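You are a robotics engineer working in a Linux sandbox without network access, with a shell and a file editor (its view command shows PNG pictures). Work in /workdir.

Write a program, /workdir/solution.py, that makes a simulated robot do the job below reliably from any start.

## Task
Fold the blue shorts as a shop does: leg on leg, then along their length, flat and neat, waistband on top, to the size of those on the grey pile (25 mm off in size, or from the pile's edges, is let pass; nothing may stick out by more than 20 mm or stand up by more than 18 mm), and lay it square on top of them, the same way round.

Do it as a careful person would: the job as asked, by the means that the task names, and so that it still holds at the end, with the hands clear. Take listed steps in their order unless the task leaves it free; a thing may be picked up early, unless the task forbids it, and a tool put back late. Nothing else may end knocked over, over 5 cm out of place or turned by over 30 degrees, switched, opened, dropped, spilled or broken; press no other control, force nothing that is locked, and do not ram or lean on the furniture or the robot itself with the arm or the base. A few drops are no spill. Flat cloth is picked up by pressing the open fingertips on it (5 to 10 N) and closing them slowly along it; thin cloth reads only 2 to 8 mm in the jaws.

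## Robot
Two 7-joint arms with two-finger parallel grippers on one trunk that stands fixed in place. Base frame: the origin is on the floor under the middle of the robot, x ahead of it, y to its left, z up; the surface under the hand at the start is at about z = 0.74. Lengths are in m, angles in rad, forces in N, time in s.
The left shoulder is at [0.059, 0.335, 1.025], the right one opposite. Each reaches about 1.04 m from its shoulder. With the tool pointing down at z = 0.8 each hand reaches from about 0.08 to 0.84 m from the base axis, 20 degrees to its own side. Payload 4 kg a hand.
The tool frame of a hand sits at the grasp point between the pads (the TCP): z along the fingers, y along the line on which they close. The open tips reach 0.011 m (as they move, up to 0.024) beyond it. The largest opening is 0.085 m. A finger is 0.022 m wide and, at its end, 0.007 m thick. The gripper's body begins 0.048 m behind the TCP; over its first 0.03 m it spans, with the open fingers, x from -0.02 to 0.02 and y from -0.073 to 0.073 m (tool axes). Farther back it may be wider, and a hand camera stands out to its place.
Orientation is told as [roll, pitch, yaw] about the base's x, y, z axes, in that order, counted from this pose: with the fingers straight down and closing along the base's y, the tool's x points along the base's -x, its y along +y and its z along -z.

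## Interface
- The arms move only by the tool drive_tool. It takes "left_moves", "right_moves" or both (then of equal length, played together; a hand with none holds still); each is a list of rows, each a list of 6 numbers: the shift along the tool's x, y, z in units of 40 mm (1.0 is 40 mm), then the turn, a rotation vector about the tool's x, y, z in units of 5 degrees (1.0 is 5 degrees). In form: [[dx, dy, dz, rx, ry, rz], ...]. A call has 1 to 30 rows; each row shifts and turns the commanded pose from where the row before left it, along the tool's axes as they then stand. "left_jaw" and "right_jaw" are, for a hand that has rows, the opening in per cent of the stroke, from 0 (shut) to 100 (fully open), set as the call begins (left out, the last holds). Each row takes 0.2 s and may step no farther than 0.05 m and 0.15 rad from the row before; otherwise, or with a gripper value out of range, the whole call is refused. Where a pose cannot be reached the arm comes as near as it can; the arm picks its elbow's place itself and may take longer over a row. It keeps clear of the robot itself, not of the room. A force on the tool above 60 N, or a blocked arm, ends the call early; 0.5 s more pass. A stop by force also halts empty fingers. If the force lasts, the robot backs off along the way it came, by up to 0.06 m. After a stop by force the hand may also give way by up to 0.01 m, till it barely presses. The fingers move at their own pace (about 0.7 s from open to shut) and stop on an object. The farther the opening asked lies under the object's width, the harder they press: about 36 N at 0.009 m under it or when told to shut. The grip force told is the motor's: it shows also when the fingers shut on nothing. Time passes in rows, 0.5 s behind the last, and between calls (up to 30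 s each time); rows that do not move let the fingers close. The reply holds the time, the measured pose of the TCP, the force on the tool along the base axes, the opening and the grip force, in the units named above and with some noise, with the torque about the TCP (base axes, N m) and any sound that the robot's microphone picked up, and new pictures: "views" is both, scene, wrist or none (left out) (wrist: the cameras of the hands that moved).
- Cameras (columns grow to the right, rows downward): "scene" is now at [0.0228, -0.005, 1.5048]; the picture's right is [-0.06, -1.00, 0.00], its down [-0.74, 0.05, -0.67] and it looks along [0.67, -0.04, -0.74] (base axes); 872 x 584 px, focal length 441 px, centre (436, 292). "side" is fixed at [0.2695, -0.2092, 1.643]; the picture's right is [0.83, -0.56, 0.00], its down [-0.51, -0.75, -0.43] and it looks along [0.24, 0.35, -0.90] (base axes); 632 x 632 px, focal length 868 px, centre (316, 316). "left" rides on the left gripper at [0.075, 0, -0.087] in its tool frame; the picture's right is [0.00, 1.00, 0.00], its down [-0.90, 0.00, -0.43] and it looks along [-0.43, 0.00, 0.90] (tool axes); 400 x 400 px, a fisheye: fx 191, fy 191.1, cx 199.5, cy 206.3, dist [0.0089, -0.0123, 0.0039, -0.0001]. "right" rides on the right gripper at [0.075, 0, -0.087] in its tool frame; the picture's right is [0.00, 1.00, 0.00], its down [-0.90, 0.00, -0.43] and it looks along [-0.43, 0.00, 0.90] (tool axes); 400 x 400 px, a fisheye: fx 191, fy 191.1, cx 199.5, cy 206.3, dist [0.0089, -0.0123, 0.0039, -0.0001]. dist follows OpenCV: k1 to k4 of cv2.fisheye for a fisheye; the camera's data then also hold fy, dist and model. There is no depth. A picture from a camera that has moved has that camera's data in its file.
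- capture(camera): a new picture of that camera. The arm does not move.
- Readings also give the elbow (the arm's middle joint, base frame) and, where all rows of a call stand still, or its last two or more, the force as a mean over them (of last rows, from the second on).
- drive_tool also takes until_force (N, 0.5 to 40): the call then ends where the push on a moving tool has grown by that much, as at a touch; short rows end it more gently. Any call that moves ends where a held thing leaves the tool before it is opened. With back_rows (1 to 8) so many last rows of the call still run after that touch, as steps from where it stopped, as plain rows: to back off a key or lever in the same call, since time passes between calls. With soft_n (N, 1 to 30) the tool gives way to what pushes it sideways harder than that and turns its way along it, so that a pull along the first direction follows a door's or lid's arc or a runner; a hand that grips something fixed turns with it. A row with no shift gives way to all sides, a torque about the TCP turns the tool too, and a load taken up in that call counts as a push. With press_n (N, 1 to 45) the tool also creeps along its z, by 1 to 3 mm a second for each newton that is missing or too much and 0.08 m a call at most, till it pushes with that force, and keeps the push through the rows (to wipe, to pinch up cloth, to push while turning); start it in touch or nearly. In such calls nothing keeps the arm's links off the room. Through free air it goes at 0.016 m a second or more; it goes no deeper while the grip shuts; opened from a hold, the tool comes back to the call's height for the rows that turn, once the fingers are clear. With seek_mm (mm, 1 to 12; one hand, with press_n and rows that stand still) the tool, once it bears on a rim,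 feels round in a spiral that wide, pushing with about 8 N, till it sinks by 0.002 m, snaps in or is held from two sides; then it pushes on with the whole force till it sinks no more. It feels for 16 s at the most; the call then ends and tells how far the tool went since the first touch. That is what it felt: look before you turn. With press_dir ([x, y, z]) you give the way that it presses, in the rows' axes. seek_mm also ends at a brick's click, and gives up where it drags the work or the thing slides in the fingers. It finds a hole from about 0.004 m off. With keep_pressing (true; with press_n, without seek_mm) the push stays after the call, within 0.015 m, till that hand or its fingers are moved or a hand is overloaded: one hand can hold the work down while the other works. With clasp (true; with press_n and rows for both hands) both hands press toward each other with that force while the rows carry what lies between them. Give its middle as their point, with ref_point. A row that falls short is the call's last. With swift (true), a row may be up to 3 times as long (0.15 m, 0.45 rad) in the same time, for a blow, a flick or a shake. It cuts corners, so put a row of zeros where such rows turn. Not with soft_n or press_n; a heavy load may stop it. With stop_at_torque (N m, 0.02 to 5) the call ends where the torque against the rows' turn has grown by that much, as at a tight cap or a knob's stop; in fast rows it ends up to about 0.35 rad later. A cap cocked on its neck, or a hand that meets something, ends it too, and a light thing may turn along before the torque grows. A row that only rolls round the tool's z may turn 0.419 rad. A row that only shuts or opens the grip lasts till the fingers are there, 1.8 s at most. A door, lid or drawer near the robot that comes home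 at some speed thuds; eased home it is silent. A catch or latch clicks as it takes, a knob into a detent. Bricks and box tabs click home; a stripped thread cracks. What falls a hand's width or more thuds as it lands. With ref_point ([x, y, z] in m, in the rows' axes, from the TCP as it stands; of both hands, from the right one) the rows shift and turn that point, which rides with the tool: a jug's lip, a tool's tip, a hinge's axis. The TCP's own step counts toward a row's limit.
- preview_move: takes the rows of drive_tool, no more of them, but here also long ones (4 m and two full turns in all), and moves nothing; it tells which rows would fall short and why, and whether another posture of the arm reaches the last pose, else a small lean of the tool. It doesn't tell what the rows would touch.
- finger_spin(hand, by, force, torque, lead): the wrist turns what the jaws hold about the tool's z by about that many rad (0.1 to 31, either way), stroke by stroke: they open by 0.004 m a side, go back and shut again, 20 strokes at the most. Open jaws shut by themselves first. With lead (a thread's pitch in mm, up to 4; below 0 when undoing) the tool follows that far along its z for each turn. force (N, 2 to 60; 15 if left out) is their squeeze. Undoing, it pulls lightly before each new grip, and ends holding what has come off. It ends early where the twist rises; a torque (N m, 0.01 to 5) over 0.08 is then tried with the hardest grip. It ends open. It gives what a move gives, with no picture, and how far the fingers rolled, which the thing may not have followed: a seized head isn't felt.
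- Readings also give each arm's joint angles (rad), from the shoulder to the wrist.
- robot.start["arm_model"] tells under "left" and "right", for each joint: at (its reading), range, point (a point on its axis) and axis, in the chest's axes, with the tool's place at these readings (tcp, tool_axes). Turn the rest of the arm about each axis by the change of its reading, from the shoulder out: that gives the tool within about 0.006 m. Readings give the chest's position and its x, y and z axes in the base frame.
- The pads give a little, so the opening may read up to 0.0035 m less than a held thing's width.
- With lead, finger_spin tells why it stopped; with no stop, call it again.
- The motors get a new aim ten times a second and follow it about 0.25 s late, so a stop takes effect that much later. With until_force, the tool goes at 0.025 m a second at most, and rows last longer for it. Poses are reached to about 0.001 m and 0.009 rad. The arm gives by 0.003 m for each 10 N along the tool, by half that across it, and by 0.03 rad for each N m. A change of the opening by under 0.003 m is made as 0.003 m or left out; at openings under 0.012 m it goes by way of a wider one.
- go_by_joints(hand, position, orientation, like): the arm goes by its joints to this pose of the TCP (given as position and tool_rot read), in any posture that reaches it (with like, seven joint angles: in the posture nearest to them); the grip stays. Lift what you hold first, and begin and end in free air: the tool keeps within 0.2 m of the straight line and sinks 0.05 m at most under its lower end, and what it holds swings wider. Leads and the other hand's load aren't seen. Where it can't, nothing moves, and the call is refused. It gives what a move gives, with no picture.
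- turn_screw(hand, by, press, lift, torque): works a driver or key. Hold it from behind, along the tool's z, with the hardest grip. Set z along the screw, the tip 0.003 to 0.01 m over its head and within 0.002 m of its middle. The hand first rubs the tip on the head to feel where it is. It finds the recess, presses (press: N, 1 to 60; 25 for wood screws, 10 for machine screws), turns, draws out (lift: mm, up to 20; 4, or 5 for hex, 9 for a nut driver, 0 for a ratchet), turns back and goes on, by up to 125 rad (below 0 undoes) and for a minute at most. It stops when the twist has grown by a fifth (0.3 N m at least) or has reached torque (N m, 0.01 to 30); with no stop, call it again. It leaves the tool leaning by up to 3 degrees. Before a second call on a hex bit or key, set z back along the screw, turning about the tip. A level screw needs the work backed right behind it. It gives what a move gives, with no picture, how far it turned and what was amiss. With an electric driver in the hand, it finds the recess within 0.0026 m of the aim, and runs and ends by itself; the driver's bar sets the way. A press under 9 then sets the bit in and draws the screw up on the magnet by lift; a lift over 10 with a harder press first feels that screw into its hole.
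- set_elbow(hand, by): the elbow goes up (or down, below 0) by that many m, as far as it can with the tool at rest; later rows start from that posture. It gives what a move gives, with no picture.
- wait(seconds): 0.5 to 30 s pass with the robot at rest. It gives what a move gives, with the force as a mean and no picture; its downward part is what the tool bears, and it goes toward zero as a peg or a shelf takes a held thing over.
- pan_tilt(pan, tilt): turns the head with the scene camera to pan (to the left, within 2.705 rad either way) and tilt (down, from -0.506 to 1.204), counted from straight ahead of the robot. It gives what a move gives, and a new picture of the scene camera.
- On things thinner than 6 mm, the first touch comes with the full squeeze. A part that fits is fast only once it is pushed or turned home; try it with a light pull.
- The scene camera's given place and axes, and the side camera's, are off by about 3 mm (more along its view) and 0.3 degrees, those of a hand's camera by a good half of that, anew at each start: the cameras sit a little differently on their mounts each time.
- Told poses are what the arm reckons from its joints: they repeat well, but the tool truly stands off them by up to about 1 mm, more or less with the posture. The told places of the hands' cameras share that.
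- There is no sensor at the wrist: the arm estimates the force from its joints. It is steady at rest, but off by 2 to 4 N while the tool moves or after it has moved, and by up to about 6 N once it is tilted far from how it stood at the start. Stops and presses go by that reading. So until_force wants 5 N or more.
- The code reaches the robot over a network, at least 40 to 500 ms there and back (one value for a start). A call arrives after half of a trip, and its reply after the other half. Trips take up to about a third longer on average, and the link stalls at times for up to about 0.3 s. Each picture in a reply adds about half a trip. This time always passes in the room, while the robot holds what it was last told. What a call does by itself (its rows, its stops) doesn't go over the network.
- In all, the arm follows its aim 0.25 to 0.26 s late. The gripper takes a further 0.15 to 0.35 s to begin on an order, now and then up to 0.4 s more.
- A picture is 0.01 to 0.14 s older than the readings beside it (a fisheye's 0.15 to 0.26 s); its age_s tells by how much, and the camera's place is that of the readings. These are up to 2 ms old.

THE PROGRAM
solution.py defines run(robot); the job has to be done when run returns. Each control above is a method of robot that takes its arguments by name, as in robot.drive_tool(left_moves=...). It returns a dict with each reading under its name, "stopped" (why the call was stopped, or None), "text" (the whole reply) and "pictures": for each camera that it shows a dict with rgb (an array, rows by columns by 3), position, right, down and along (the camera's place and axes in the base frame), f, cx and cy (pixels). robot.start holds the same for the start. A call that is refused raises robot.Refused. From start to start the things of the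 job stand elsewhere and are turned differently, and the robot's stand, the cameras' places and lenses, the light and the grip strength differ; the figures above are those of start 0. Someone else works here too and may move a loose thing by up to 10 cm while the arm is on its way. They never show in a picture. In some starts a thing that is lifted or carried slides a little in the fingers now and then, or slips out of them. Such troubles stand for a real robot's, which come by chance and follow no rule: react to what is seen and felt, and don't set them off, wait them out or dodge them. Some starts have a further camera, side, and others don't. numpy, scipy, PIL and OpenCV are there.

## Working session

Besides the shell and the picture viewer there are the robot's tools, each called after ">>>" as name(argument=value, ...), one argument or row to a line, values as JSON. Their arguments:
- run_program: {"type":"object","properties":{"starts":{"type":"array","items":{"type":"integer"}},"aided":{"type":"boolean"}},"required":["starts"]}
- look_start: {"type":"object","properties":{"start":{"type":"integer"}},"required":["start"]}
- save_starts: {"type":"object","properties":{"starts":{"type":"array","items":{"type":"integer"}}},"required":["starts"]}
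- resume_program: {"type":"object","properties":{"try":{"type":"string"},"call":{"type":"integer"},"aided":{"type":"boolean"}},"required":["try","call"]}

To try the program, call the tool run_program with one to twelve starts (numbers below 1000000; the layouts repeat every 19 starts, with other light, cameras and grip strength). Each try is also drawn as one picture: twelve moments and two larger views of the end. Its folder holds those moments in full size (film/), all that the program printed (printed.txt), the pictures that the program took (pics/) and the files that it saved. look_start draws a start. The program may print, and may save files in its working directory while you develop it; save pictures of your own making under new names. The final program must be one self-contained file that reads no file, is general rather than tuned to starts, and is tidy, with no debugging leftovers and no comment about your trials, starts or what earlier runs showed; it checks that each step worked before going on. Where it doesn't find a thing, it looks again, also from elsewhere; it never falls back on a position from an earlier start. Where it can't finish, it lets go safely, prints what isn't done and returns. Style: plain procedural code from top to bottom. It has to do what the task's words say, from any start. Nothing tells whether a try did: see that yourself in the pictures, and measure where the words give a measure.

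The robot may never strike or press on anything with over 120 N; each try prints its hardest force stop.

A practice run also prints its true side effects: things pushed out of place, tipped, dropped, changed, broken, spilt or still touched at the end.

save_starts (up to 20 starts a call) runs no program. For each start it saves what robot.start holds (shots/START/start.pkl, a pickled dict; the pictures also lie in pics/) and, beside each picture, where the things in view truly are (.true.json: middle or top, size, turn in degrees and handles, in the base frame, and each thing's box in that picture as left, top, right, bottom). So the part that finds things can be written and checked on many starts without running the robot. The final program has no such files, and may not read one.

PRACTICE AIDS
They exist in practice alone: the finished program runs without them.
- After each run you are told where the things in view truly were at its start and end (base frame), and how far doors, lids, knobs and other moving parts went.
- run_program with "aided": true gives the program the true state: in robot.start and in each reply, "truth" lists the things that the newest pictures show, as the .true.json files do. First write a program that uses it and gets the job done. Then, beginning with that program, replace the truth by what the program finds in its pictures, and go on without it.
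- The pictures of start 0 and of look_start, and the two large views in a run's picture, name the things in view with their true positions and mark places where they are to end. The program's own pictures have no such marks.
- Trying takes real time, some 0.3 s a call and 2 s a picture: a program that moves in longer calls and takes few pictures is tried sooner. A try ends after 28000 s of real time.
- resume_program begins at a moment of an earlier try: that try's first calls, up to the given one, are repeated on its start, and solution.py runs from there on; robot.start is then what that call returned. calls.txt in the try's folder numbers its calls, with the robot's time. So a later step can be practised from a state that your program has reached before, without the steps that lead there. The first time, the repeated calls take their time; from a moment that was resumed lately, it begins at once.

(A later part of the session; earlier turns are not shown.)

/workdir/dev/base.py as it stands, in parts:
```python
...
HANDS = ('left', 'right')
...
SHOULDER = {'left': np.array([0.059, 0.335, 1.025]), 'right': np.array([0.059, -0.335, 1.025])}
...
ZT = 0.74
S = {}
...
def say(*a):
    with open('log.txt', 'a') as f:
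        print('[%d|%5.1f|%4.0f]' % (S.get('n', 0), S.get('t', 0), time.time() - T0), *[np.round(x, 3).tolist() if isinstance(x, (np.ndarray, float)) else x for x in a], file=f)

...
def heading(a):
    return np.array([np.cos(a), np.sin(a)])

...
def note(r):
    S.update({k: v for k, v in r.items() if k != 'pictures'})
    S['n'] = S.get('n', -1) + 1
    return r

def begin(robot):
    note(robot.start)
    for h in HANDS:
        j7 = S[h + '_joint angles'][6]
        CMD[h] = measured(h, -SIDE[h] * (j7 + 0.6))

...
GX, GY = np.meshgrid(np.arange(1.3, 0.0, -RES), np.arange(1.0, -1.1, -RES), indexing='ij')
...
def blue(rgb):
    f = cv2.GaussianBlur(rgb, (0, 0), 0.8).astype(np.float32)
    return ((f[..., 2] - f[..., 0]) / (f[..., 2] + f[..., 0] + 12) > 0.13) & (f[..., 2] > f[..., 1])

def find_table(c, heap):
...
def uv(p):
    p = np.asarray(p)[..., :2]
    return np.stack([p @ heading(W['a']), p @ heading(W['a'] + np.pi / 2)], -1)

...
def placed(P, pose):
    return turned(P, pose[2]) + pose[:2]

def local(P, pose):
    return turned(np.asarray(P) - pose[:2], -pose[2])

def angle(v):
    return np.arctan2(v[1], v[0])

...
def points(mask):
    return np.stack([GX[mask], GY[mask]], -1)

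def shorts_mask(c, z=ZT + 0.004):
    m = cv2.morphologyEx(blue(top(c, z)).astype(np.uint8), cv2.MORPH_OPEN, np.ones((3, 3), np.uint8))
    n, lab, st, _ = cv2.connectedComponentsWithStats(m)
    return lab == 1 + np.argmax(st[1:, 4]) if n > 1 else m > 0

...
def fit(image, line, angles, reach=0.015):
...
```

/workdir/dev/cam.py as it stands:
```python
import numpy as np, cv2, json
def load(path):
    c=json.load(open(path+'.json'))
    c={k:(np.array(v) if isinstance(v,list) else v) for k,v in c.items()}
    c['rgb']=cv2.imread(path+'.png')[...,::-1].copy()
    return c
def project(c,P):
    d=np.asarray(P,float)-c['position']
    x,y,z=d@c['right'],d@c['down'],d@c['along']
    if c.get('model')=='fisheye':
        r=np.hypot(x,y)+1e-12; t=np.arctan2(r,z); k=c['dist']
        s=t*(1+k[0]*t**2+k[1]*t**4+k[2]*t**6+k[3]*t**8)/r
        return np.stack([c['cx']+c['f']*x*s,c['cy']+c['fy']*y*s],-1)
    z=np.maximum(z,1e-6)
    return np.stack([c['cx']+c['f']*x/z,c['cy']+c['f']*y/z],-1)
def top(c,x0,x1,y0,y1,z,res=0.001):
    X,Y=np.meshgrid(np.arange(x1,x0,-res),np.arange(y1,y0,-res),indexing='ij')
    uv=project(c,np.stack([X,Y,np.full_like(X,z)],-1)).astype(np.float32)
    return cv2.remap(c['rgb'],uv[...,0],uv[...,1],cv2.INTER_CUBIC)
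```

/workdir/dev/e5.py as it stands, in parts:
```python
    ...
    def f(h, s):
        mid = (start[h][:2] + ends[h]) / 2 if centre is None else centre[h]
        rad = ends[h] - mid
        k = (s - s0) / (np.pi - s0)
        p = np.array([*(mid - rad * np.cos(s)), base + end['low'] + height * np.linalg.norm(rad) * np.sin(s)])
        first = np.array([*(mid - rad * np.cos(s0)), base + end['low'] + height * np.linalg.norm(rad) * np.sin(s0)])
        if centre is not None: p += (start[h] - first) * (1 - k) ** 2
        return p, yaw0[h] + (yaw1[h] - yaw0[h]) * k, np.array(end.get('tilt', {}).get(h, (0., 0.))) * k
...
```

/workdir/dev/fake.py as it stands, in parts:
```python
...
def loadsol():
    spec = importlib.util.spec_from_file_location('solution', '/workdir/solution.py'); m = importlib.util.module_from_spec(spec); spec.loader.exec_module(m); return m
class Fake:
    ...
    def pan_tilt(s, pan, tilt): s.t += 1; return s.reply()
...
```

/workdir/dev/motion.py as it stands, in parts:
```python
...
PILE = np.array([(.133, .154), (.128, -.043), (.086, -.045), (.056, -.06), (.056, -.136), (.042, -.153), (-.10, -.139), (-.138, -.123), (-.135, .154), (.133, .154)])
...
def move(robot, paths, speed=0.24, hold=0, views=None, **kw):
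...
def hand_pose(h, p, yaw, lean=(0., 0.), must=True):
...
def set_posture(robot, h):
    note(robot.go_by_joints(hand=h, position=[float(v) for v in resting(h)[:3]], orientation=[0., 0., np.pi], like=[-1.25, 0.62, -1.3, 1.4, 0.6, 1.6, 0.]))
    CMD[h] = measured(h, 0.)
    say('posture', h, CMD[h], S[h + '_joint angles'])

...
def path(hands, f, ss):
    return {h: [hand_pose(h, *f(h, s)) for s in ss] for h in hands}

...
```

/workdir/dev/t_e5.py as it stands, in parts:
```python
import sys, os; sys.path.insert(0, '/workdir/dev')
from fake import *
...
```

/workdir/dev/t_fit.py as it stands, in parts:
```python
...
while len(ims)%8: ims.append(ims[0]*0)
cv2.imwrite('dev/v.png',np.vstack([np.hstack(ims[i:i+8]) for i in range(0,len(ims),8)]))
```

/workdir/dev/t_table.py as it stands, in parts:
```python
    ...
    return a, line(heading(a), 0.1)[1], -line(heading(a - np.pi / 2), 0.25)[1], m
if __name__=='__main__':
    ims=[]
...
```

```bash
cd /workdir; cat > dev/stage.py <<'EOF'
"""stage.py RUN TAG [cam] [offset] [starts]: montage of the picture taken at each log line holding TAG"""
import sys, glob, re, os, numpy as np, cv2
sys.path.insert(0, '/workdir/dev')
from cam import *
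def events(d):
    groups = sorted({int(os.path.basename(f).split('_')[0]) for f in glob.glob(d + '/pics/*.png') if re.match(r'\d+_', os.path.basename(f))})
    L = open(d + '/log.txt').read().split('\n')
    if any('PIC' in l for l in L):
        calls = [int(l[1:].split('|')[0]) for l in L if ' PIC' in l]
        return L, dict(zip(calls, groups[len(groups) - len(calls):]))
    calls = sorted({int(l[1:].split('|')[0]) for l in L if 'views=' in l or 'TRUTH' in l})
    return L, dict(zip(calls[::-1], groups[::-1]))
def tile(ims, cols):
    while len(ims) % cols: ims.append(np.zeros_like(ims[0]))
    return np.vstack([np.hstack(ims[i:i + cols]) for i in range(0, len(ims), cols)])
if __name__ == '__main__':
    run, tag = sys.argv[1:3]
    cam = sys.argv[3] if len(sys.argv) > 3 else 'scene'
    off = int(sys.argv[4]) if len(sys.argv) > 4 else 0
    dirs = ['runs/%s_start%s' % (run, s) for s in sys.argv[5].split(',')] if len(sys.argv) > 5 else sorted(glob.glob('runs/%s_start*' % run), key=lambda d: int(d.split('start')[1]))
    half = float(os.environ.get('HALF', 0.37)); px = int(os.environ.get('PX', 440)); ims = []
    for d in dirs:
        if not os.path.exists(d + '/log.txt'): continue
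        L, ev = events(d)
        for l in L:
            if re.search(tag, l):
                n = int(l[1:].split('|')[0])
                cs = [k for k in sorted(ev) if os.path.exists('%s/pics/%03d_%s.png' % (d, ev[k], cam))]
                before = [k for k in cs if k <= n]
                i = len(before) - 1 + off
                if not 0 <= i < len(cs): continue
                c = load('%s/pics/%03d_%s' % (d, ev[cs[i]], cam))
                if os.environ.get('RAW'):
                    im = cv2.resize(c['rgb'], (px, px * c['rgb'].shape[0] // c['rgb'].shape[1]), interpolation=cv2.INTER_CUBIC)
                else:
                    t = top(c, 0.1, 1.2, -1.1, 0.9, 0.745, 0.01).astype(float)
                    m = ((t[..., 2] - t[..., 0]) / (t[..., 2] + t[..., 0] + 12) > 0.13) & (t[..., 2] > t[..., 1])
                    ii, jj = np.nonzero(m)
                    x, y = (1.2 - 0.01 * np.median(ii), 0.9 - 0.01 * np.median(jj)) if len(ii) else (0.6, 0)
                    im = cv2.resize(top(c, x - half, x + half, y - half, y + half, float(os.environ.get('Z', 0.745)), 2 * half / px), (px, px))
                    im = np.clip(im.astype(float) * float(os.environ.get('GAIN', 1.25)), 0, 255).astype(np.uint8)
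                im = np.ascontiguousarray(im)
                cv2.putText(im, '%s #%d' % (d.split('start')[1], cs[i]), (4, 18), 0, 0.6, (255, 0, 0), 2)
                ims.append(im)
    cv2.imwrite(os.environ.get('OUT', 'dev/v.png'), tile(ims, int(os.environ.get('COLS', 4)))[..., ::-1])
EOF
python3 dev/stage.py 009 "STATE waist"; OUT=dev/v2.png python3 dev/stage.py 009 "HALF"
```

```text
(no output)
```

View /workdir/dev/v.png

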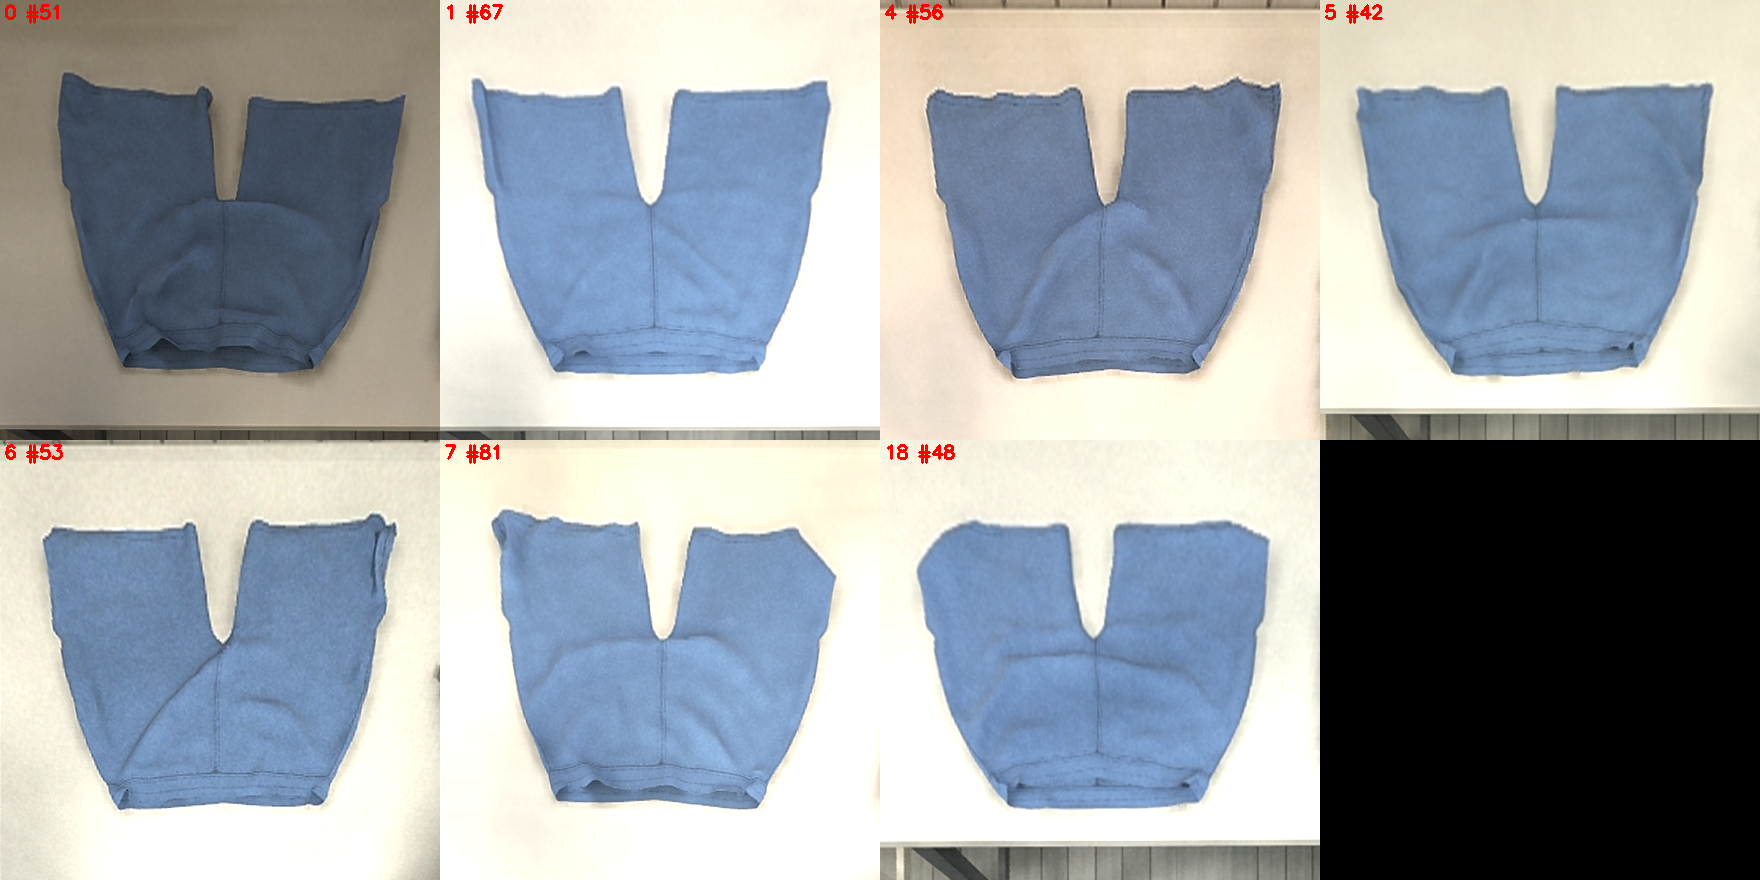

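View /workdir/dev/v2.png

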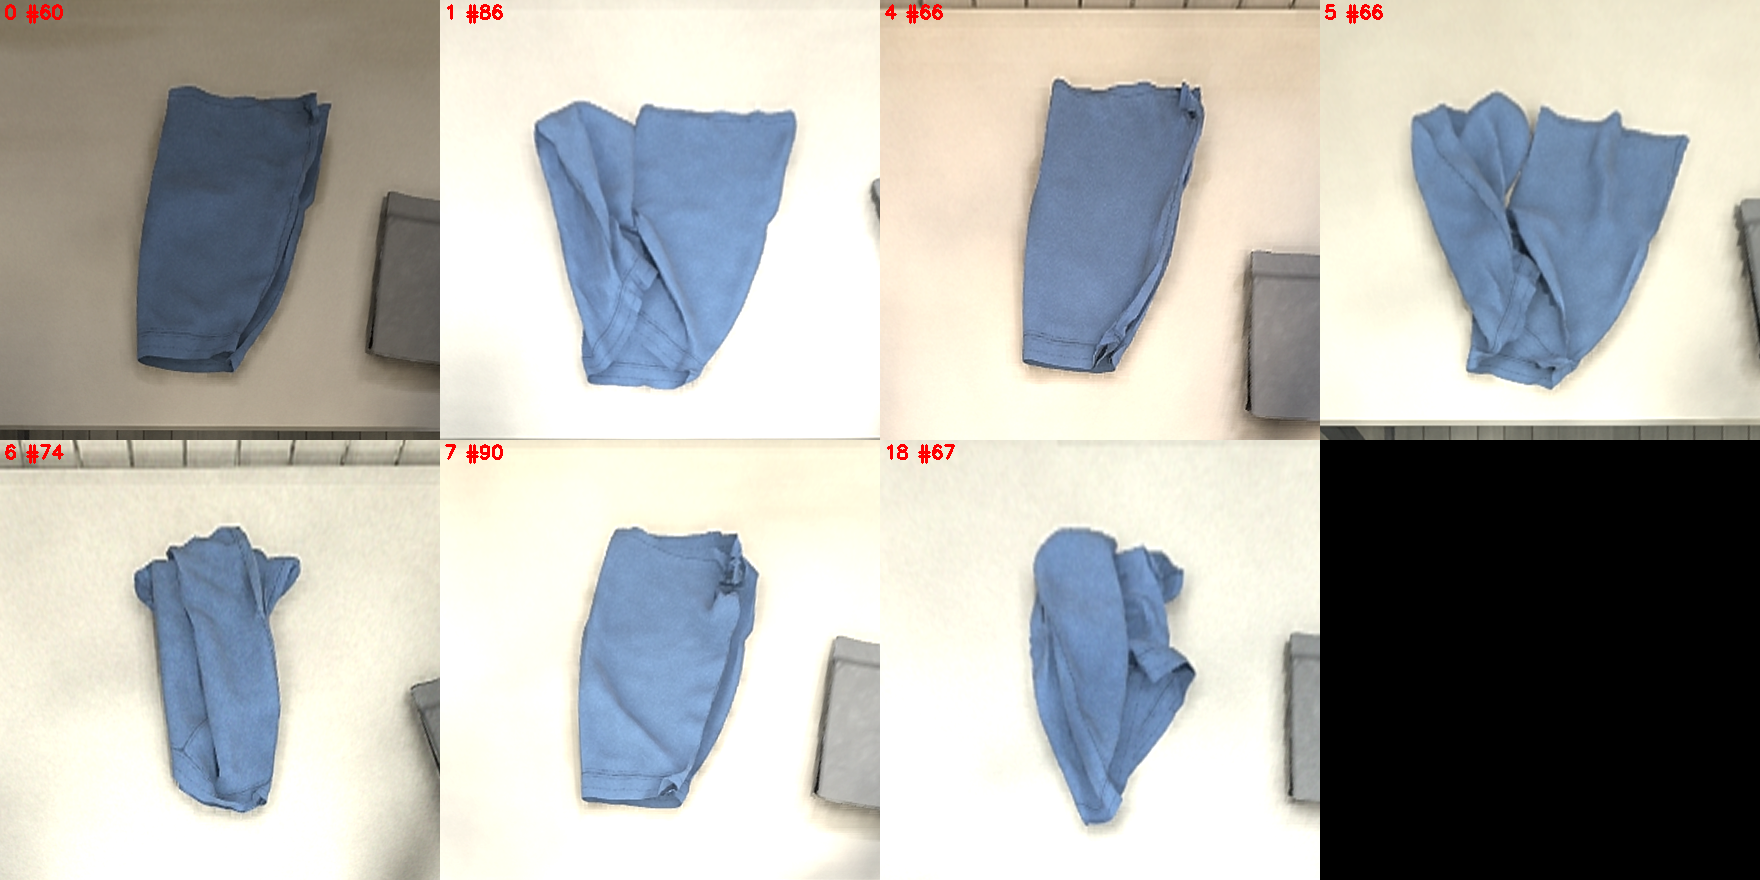

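```bash
cd /workdir; HALF=0.28 PX=600 COLS=3 python3 dev/stage.py 009 "HALF" right 1 0,4,7;  sed -n '/HALF/,$p' runs/009_start7/log.txt | cut -c1-220
```

```text
[91|230.0|2277] HALF [0.351, 0.06, 0.009] 0.89113057
[92|232.8|2281]   drive 8 swift=True views=wrist  ('r', [0.624, -0.078, 1.103, 0.273, 0.124, 0.427], [0.7, -0.3, 0.3], 0.0503, [0.0, -1.0, -0.3])
[92|232.8|2281]    TRUTH 0.789 0.45 [[0.718, -0.191, 0.788], [0.724, -0.172, 0.742], [0.356, -0.096, 0.748], [0.359, -0.099, 0.767]] [0.365, 0.051, 0.745]
[93|235.1|2284]   drive 7 right_j=59 swift=True views=wrist  ('r', [0.372, -0.05, 0.854, 0.0, -0.0, 1.58], [1.8, -0.2, 0.2], 0.0503, [0.0, -1.1, 0.1])
[93|235.1|2284]    TRUTH 0.789 0.45 [[0.718, -0.191, 0.788], [0.724, -0.172, 0.742], [0.356, -0.096, 0.748], [0.359, -0.099, 0.767]] [0.365, 0.051, 0.745]
[93|235.1|2284] pinch ('right', [0.352, -0.05], [0.343, -0.05])
[94|236.7|2288]   drive 3   ('r', [0.363, -0.05, 0.769, 0.0, -0.0, 1.58], [0.3, -1.4, 5.5], 0.0503, [0.1, -1.0, -0.1])
[95|237.9|2295]   drive 2 press_n=7  ('r', [0.361, -0.051, 0.766, 0.002, 0.001, 1.582], [0.5, -1.5, 6.4], 0.0503, [0.1, -1.0, -0.1])
[96|239.7|2306]   drive 1 press_n=7 right_j=0 views=wrist  ('r', [0.362, -0.048, 0.772, 0.005, 0.007, 1.584], [2.8, 2.3, 10.0], 0.0044, [0.1, -1.0, -0.1])
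[96|239.7|2306]    TRUTH 0.788 0.45 [[0.717, -0.191, 0.788], [0.724, -0.172, 0.742], [0.35, -0.096, 0.75], [0.359, -0.091, 0.779]] [0.359, 0.051, 0.746]
[97|243.3|2329]   drive 14 swift=True  ('r', [0.536, -0.464, 1.255, 0.232, -0.063, 1.509], [2.2, 0.6, -2.8], 0.0037, [-0.8, -1.5, 1.4])
[98|243.3|2333]    TRUTH 1.257 0.1 [[0.614, -0.477, 0.789], [0.608, -0.573, 0.75], [0.512, -0.471, 1.2], [0.562, -0.504, 1.246]] [0.462, -0.435, 1.17]
[99|247.3|2359]   drive 14   ('r', [0.157, -0.42, 0.911, -0.521, 0.453, 1.435], [3.1, 0.2, -1.3], 0.003, [-1.6, -1.4, 1.2])
[100|247.3|2361]    TRUTH 0.913 0.35 [[0.565, -0.427, 0.785], [0.567, -0.587, 0.748], [0.159, -0.509, 0.686], [0.152, -0.465, 0.895]] [0.122, -0.434, 0.806]
[100|247.3|2361] hem at 0.533
[101|251.4|2388]   drive 14   ('r', [0.563, -0.469, 0.812, -0.536, 0.068, 1.435], [0.9, -0.5, 2.8], 0.0033, [-0.5, -0.9, 1.3])
[102|253.8|2404]   drive 1 right_j=59  ('r', [0.563, -0.469, 0.812, -0.536, 0.068, 1.435], [1.3, 0.2, -0.1], 0.0503, [-0.5, -0.9, 1.3])
[103|255.5|2415]   drive 2 views=wrist  ('r', [0.583, -0.471, 0.896, -0.536, 0.068, 1.435], [1.6, 0.9, 0.8], 0.0507, [-0.3, -0.5, 1.5])
[103|255.5|2415]    TRUTH 0.827 0.25 [[0.582, -0.428, 0.78], [0.567, -0.587, 0.748], [0.317, -0.397, 0.751], [0.558, -0.514, 0.803]] [0.436, -0.415, 0.819]
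[104|259.0|2419]   drive 8 swift=True views=scene  ('l', [0.38, 0.57, 1.08, 0.0, 0.0, 0.0], [-1.1, 0.1, -0.7], 0.0503, [-1.4, -1.2, 0.3]) ('r', [0.38, -0.57, 1.08, 0.0, 0.0, 0.0], [0.5, -0.2, 1.2], 0.0503, [-0.4, 0.3, 0.
[104|259.0|2419]    TRUTH 0.827 0.25 [[0.582, -0.428, 0.78], [0.567, -0.587, 0.748], [0.317, -0.397, 0.751], [0.558, -0.514, 0.803]] [0.436, -0.415, 0.819]
[105|264.2|2423] posture right [0.38, -0.57, 1.08, -0.003, -0.002, 0.001] [-1.452, 0.463, -1.258, 1.478, 0.443, 1.52, 0.201]
[106|264.2|2424] FOLDED [0.395, -0.533, -0.272] 0.3973178 [0.455, -0.498, -0.14]
[107|266.6|2427]   drive 5 swift=True views=wrist  ('r', [0.415, -0.544, 1.103, 0.259, -0.152, -0.532], [0.0, -0.6, 0.0], 0.0503, [-1.7, -1.3, -0.2])
[107|266.6|2427]    TRUTH 0.827 0.25 [[0.582, -0.428, 0.78], [0.567, -0.587, 0.748], [0.317, -0.397, 0.751], [0.558, -0.514, 0.803]] [0.436, -0.415, 0.819]
```

View /workdir/dev/v.png

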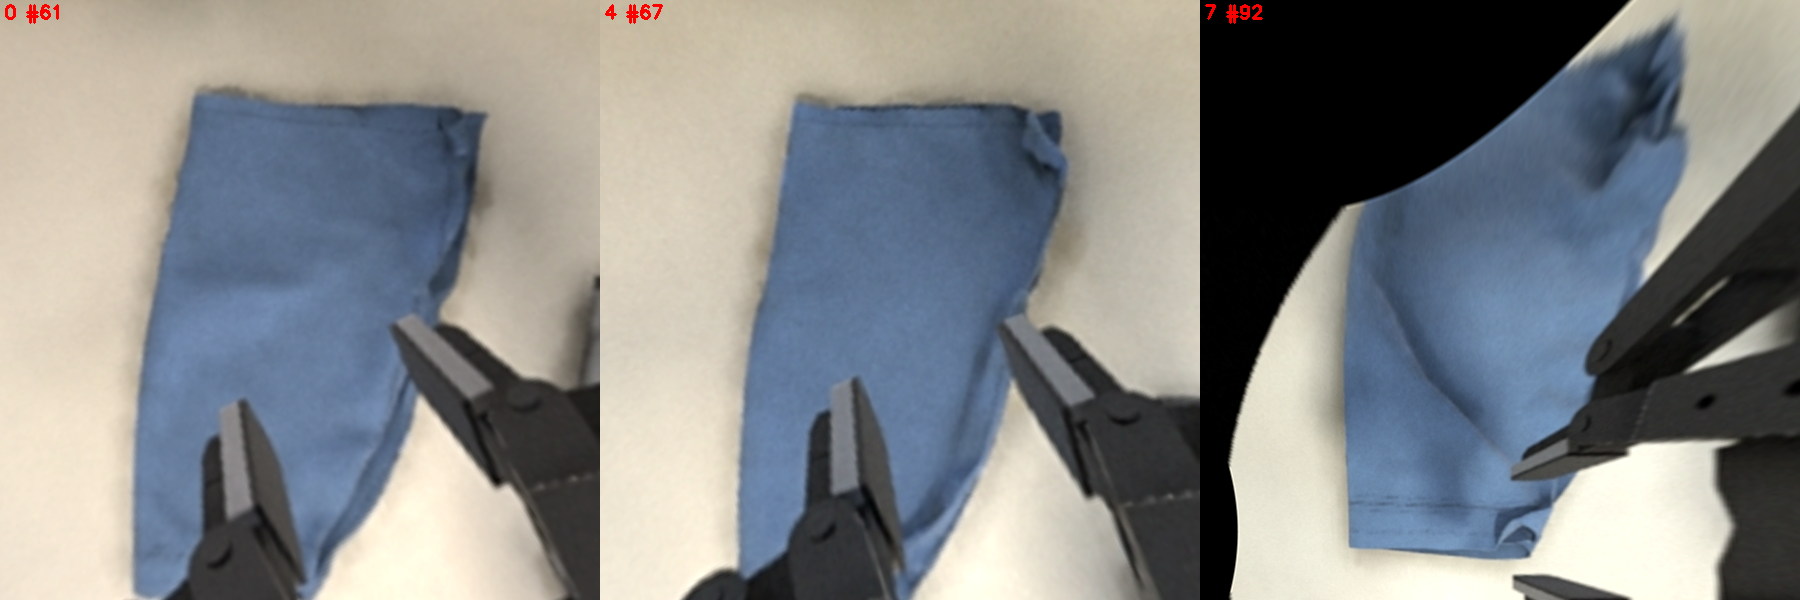

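View /workdir/runs/009_start7/film.png

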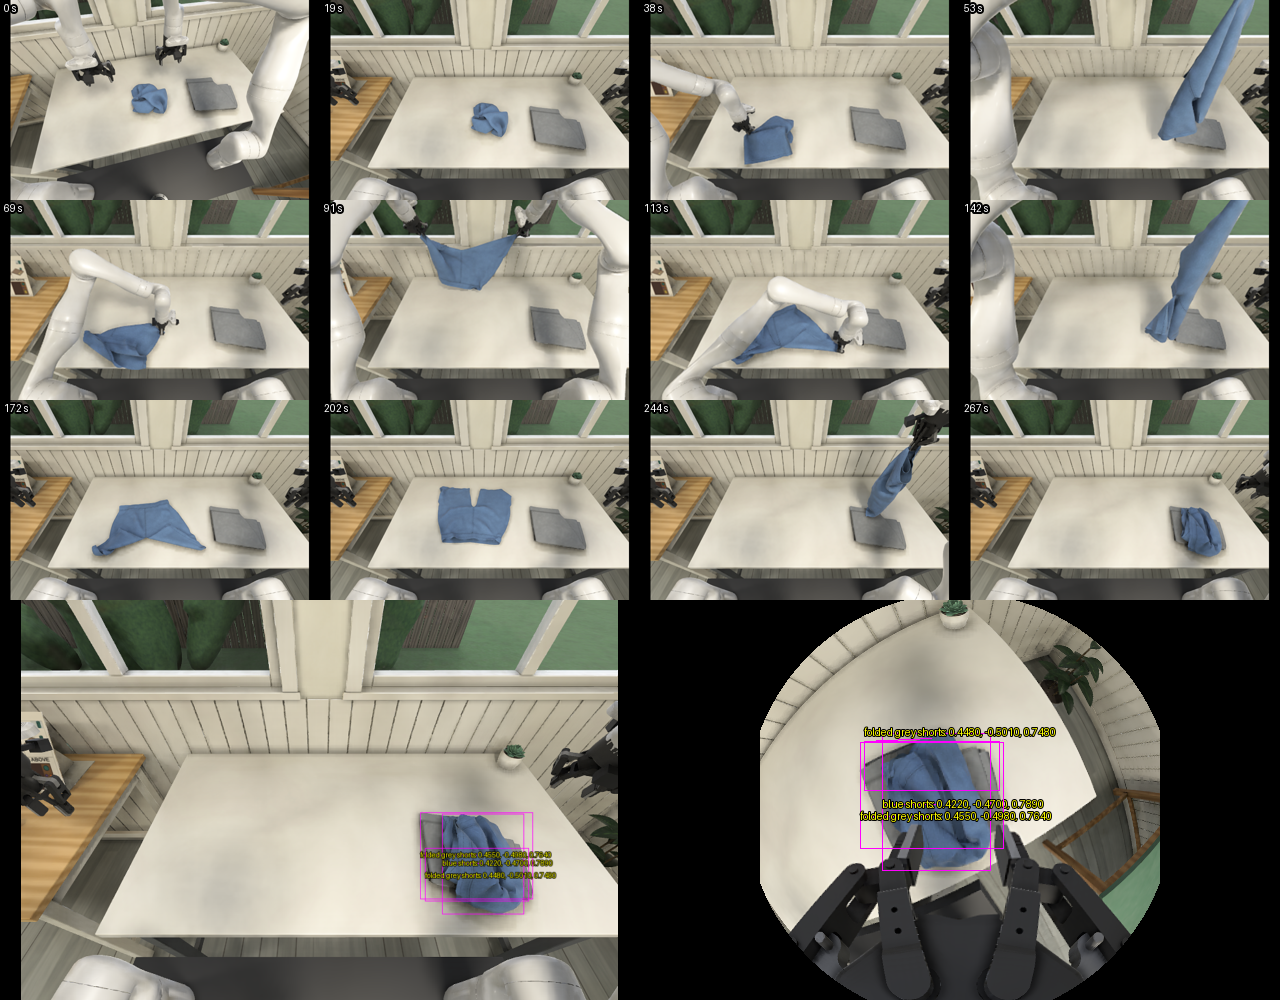

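```bash
cd /workdir; python3 - <<'EOF'
import json,glob
import numpy as np
for s in (2,10,11,12):
    for d in sorted(glob.glob('runs/*_start*')):
        if int(d.split('start')[1])%19==s: print(d, [f.split('/')[-1] for f in glob.glob(d+'/*') if 'pics' not in f], len(glob.glob(d+'/pics/*scene.png')))
EOF
python3 - <<'EOF'
import pickle,numpy as np
s=pickle.load(open('/workdir/shots/0/start.pkl','rb'))
for h in ('left',):
    m=s['arm_model'][h]
    print(m)
EOF
RAW=1 PX=580 COLS=3 python3 dev/stage.py 009 "FOLDED" scene 0; ls runs/009_start6/film
```

```text
{'at': [-0.13038, 0.48206, -0.68975, 1.37968, 0.30508, 1.38649, 2.58274], 'range': [[-3.05433, 3.05433], [-2.19911, 2.19911], [-3.05433, 3.05433], [0.03491, 2.53073], [-3.05433, 3.05433], [-2.04204, 2.04204], [-3.05433, 3.05433]], 'point': [[0.06, 0.33, -0.1284], [0.0593, 0.3353, 0.0], [0.1552, 0.3543, 0.1864], [0.249, 0.3617, 0.3747], [0.4199, 0.2478, 0.3385], [0.5081, 0.1925, 0.3191], [0.5081, 0.1923, 0.1516]], 'axis': [[0.0, 0.0, -1.0], [-0.13, 0.9915, 0.0], [0.4597, 0.0603, 0.886], [0.4588, 0.8382, -0.295], [0.8339, -0.5208, -0.1828], [0.5297, 0.8482, 0.0002], [0.0006, -0.0001, -1.0]], 'slides': [False, False, False, False, False, False, False], 'tcp': [0.5082, 0.1923, 0.0096], 'tool_axes': [[-1.0, -0.0006, -0.0006], [-0.0006, 1.0, -0.0001], [0.0006, -0.0001, -1.0]]}
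00_0s.png
01_17s.png
02_32s.png
03_44s.png
04_61s.png
05_92s.png
06_109s.png
07_135s.png
08_157s.png
09_181s.png
10_219s.png
11_235s.png
```

```bash
cd /workdir; ls runs/009_start9/pics; cat runs/009_start9/log.txt | cut -c1-200; python3 - <<'EOF'
import cv2,glob,numpy as np
f=sorted(glob.glob('/workdir/runs/009_start9/pics/*scene.png'))
cv2.imwrite('/workdir/dev/v.png',np.hstack([cv2.resize(cv2.imread(x),None,fx=.7,fy=.7) for x in f]))
EOF
```

```text
000_left.json
000_left.png
000_right.json
000_right.png
000_scene.json
000_scene.png
000_side.json
000_side.png
005_scene.json
005_scene.png
006_scene.json
006_scene.png
[1|  9.4|   9] posture left [0.38, 0.57, 1.08, -0.003, -0.002, 0.006] [-1.449, 0.464, -1.253, 1.477, 0.438, 1.52, 0.199]
[2| 16.6|  18] posture right [0.38, -0.57, 1.08, -0.002, -0.002, 0.002] [-1.452, 0.464, -1.26, 1.478, 0.443, 1.518, 0.202]
[3| 18.4|  24]    TRUTH 0.829 0.2 [[0.542, 0.274, 0.748], [0.476, 0.177, 0.741], [0.629, 0.13, 0.742], [0.597, 0.281, 0.745]] [0.684, 0.22, 0.742]
[4| 20.2|  27]    TRUTH 0.829 0.2 [[0.542, 0.274, 0.748], [0.476, 0.177, 0.741], [0.629, 0.13, 0.742], [0.597, 0.281, 0.745]] [0.684, 0.22, 0.742]
```

View /workdir/dev/v.png

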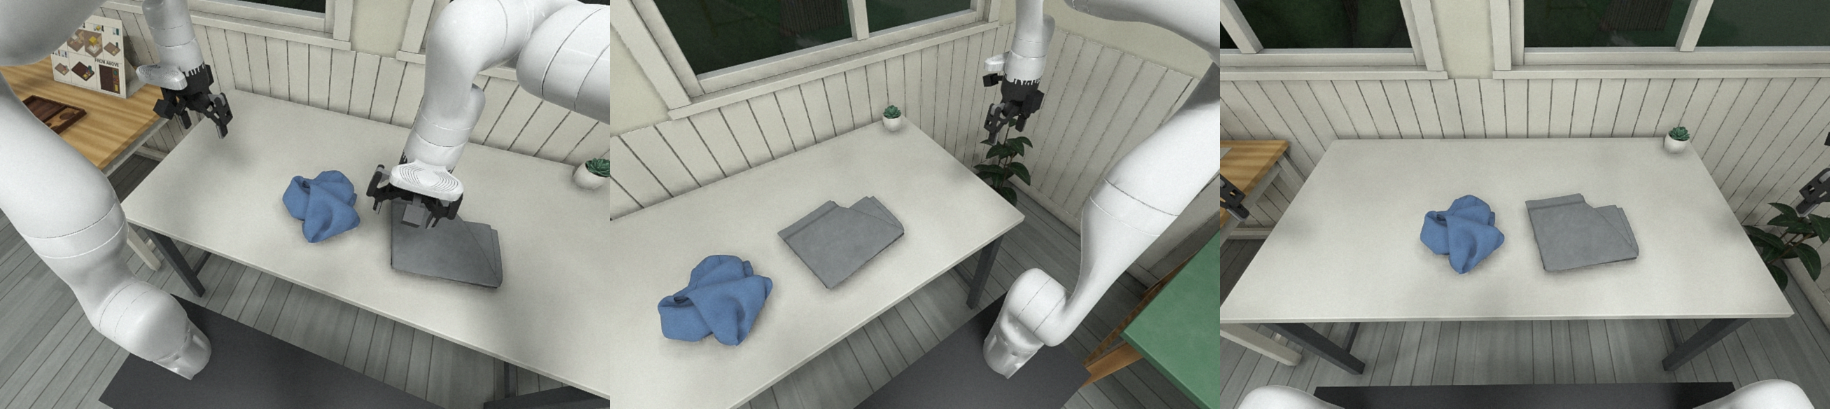

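```bash
cd /workdir; cat > dev/t_pile.py <<'EOF'
import sys, glob; sys.path.insert(0, '/workdir/dev')
from fake import *
from cam import load
m = loadsol()
piles = {0:(.49,-.463,-97),1:(.601,-.548,-71),4:(.409,-.483,-91),5:(.597,-.554,-82),6:(.504,-.535,-70),7:(.455,-.498,-98),9:(.588,-.185,-79),15:(.646,-.5,-66),16:(.646,-.542,-101),18:(.618,-.442,-90),8:(.564,-.405,-100),3:(.586,-.747,-105)}
def darkness(c, z):
    t = m.top(c, z)
    return -np.log(t.astype(np.float32).mean(2) + 8), t
ims=[]
for s, (x, y, a) in piles.items():
    c = load('runs/009_start%d/pics/006_scene' % s)
    W = m.W
    W['a'], W['near'], W['left'], table = m.find_table(c, m.points(m.shorts_mask(c, 0.77)).mean(0))
    out = []
    for k in (5, 6):
        c = load('runs/009_start%d/pics/00%d_scene' % (s, k))
        d, t = darkness(c, 0.76)
        U = m.uv(np.stack([m.GX, m.GY], -1))
        on = (abs(U[..., 0] - W['near'] - 0.37) < 0.36) & (abs(U[..., 1] - W['left'] + 0.75) < 0.73) & (t.max(2) > 0) & ~cv2.dilate(m.blue(t).astype(np.uint8), np.ones((15, 15), np.uint8)).astype(bool)
        lvl = np.median(d[on])
        d = np.where(on, np.clip(d - lvl, -1, 1), 0)
        pose, sc = m.fit(d, m.PILE, W['a'] + np.radians(np.arange(-45, 46, 5)), 0.012)
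        e = m.local(pose[:2], np.array([x, y, np.radians(a + 90)]))
        out.append((np.round(e * 1000), round(np.degrees(pose[2]) - a - 90, 1), round(sc, 2)))
    print(s, out)
    P = m.placed(m.PILE, pose); t = t.copy()
    cv2.polylines(t, [np.round(np.stack([(m.GY[0, 0] - P[:, 1]) / m.RES, (m.GX[0, 0] - P[:, 0]) / m.RES], -1)).astype(np.int32)], True, (255, 0, 0))
    i, j = int((m.GX[0, 0] - x) / m.RES), int((m.GY[0, 0] - y) / m.RES)
    ims.append(cv2.resize(t[i - 110:i + 110, j - 110:j + 110], None, fx=2, fy=2, interpolation=cv2.INTER_CUBIC))
cv2.imwrite('dev/v.png', np.vstack([np.hstack(ims[i:i + 4]) for i in (0, 4, 8)])[..., ::-1])
EOF
python3 dev/t_pile.py
```

```text
0 [(array([-11.,  16.]), np.float64(0.7), np.float32(0.32)), (array([-16.,  20.]), np.float64(0.4), np.float32(0.34))]
1 [(array([11.,  9.]), np.float64(0.8), np.float32(0.35)), (array([ 9., 14.]), np.float64(1.2), np.float32(0.37))]
4 [(array([-15.,   3.]), np.float64(1.6), np.float32(0.3)), (array([-14.,   5.]), np.float64(1.4), np.float32(0.32))]
5 [(array([-15.,   3.]), np.float64(2.7), np.float32(0.33)), (array([-11.,   4.]), np.float64(1.8), np.float32(0.35))]
6 [(array([10.,  3.]), np.float64(1.3), np.float32(0.34)), (array([15.,  5.]), np.float64(0.9), np.float32(0.34))]
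7 [(array([-13.,  11.]), np.float64(0.8), np.float32(0.29)), (array([-13.,  14.]), np.float64(1.1), np.float32(0.3))]
9 [(array([-4.,  9.]), np.float64(-0.4), np.float32(0.29)), (array([-3.,  9.]), np.float64(-0.5), np.float32(0.3))]
15 [(array([12.,  9.]), np.float64(0.8), np.float32(0.34)), (array([10., 14.]), np.float64(0.7), np.float32(0.35))]
16 [(array([-10.,  10.]), np.float64(0.2), np.float32(0.36)), (array([-12.,  12.]), np.float64(0.2), np.float32(0.38))]
18 [(array([-8.,  3.]), np.float64(1.2), np.float32(0.29)), (array([-4.,  4.]), np.float64(1.1), np.float32(0.3))]
8 [(array([-14.,   3.]), np.float64(-1.1), np.float32(0.27)), (array([-14.,   4.]), np.float64(-1.3), np.float32(0.29))]
3 [(array([-6., 14.]), np.float64(1.4), np.float32(0.29)), (array([-9., 17.]), np.float64(1.1), np.float32(0.31))]
```

View /workdir/dev/v.png

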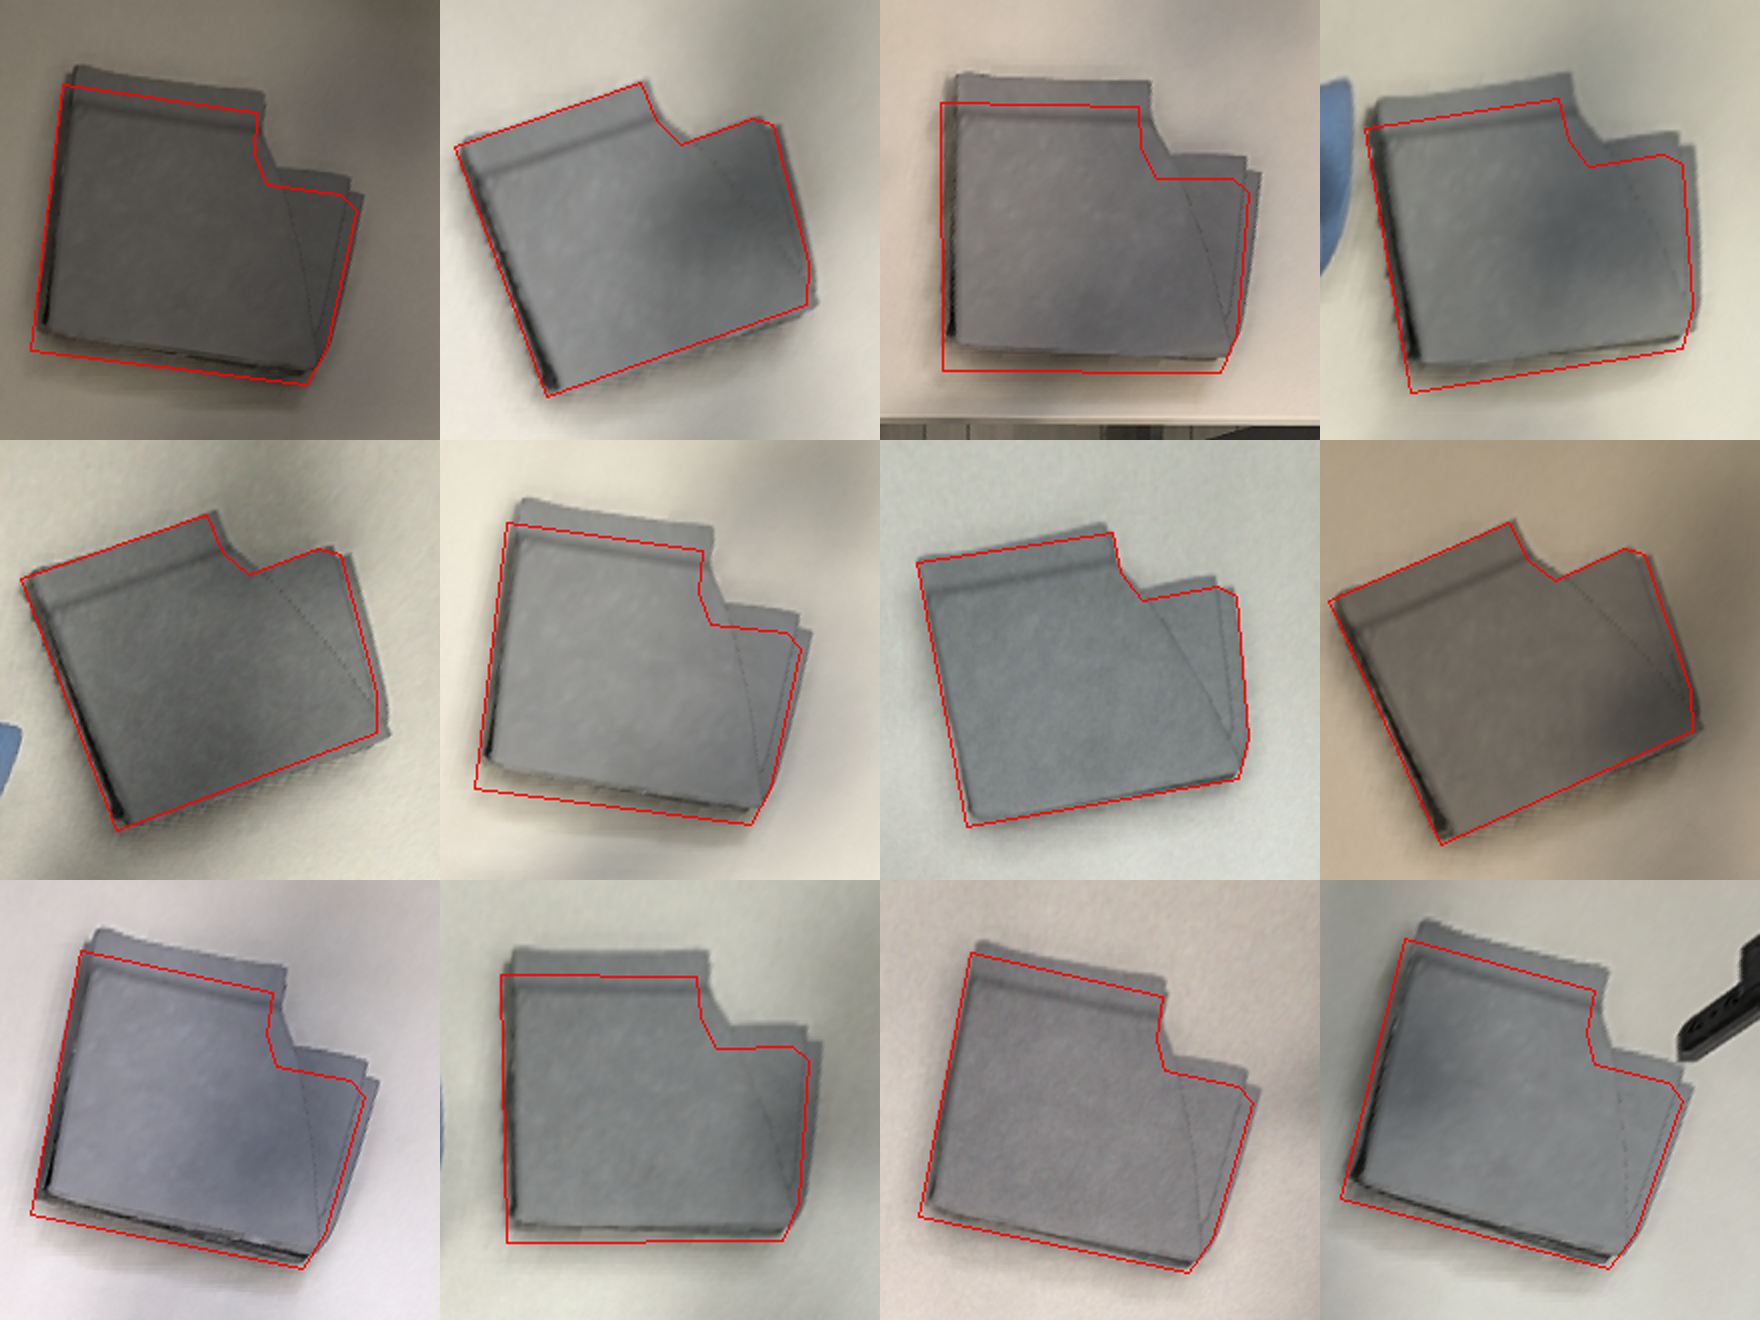

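```bash
cd /workdir; python3 - <<'EOF'
s=open('dev/base.py').read()
s=s.replace("""    S['n'] = S.get('n', -1) + 1
    return r""","""    S['n'] = S.get('n', -1) + 1
    if r.get('pictures'): say('PIC')
    return r""")
open('dev/base.py','w').write(s)
EOF
cat > dev/e6.py <<'EOF'

def darkness(c, z):
    t = top(c, z)
    d = -np.log(t.astype(np.float32).mean(2) + 8)
    U = uv(np.stack([GX, GY], -1))
    on = (abs(U[..., 0] - W['near'] - 0.37) < 0.36) & (abs(U[..., 1] - W['left'] + 0.75) < 0.73) & (t.max(2) > 0) & ~cv2.dilate(blue(t).astype(np.uint8), np.ones((15, 15), np.uint8)).astype(bool)
    return np.where(on, np.clip(d - np.median(d[on]), -1, 1), 0)

def run(robot):
    begin(robot)
    for h in HANDS: set_posture(robot, h)
    c = note(robot.pan_tilt(pan=0., tilt=0.85))['pictures']['scene']
    heap = points(shorts_mask(c, ZT + 0.03)).mean(0)
    if heap[1] < -0.35: c = note(robot.pan_tilt(pan=float(angle(heap) + 0.2), tilt=0.85))['pictures']['scene']
    W['a'], W['near'], W['left'], table = find_table(c, points(shorts_mask(c, ZT + 0.03)).mean(0))
    c = note(robot.pan_tilt(pan=float(angle(heap) - 0.45), tilt=0.85))['pictures']['scene']
    pose, score = fit(darkness(c, 0.76), PILE, W['a'] + np.radians(np.arange(-45, 46, 5)), 0.012)
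    say('PILE', W, heap, pose, score)
    c = note(robot.pan_tilt(pan=float(angle(pose[:2])), tilt=0.85))['pictures']['scene']
    a = angle(pose[:2] - SHOULDER['right'][:2])
    for back, z, t in ((0.0, 1.05, 0.), (0.1, 1.05, 0.), (-0.03, 1.08, 0.43)):
        move(robot, {'right': hand_pose('right', [*(pose[:2] - back * heading(a)), z], a, t * heading(a))}, speed=0.45, hold=2, views='wrist')
EOF
cat dev/base.py dev/motion.py dev/e6.py > solution.py; python3 -c "import solution"
```

```text
(no output)
```

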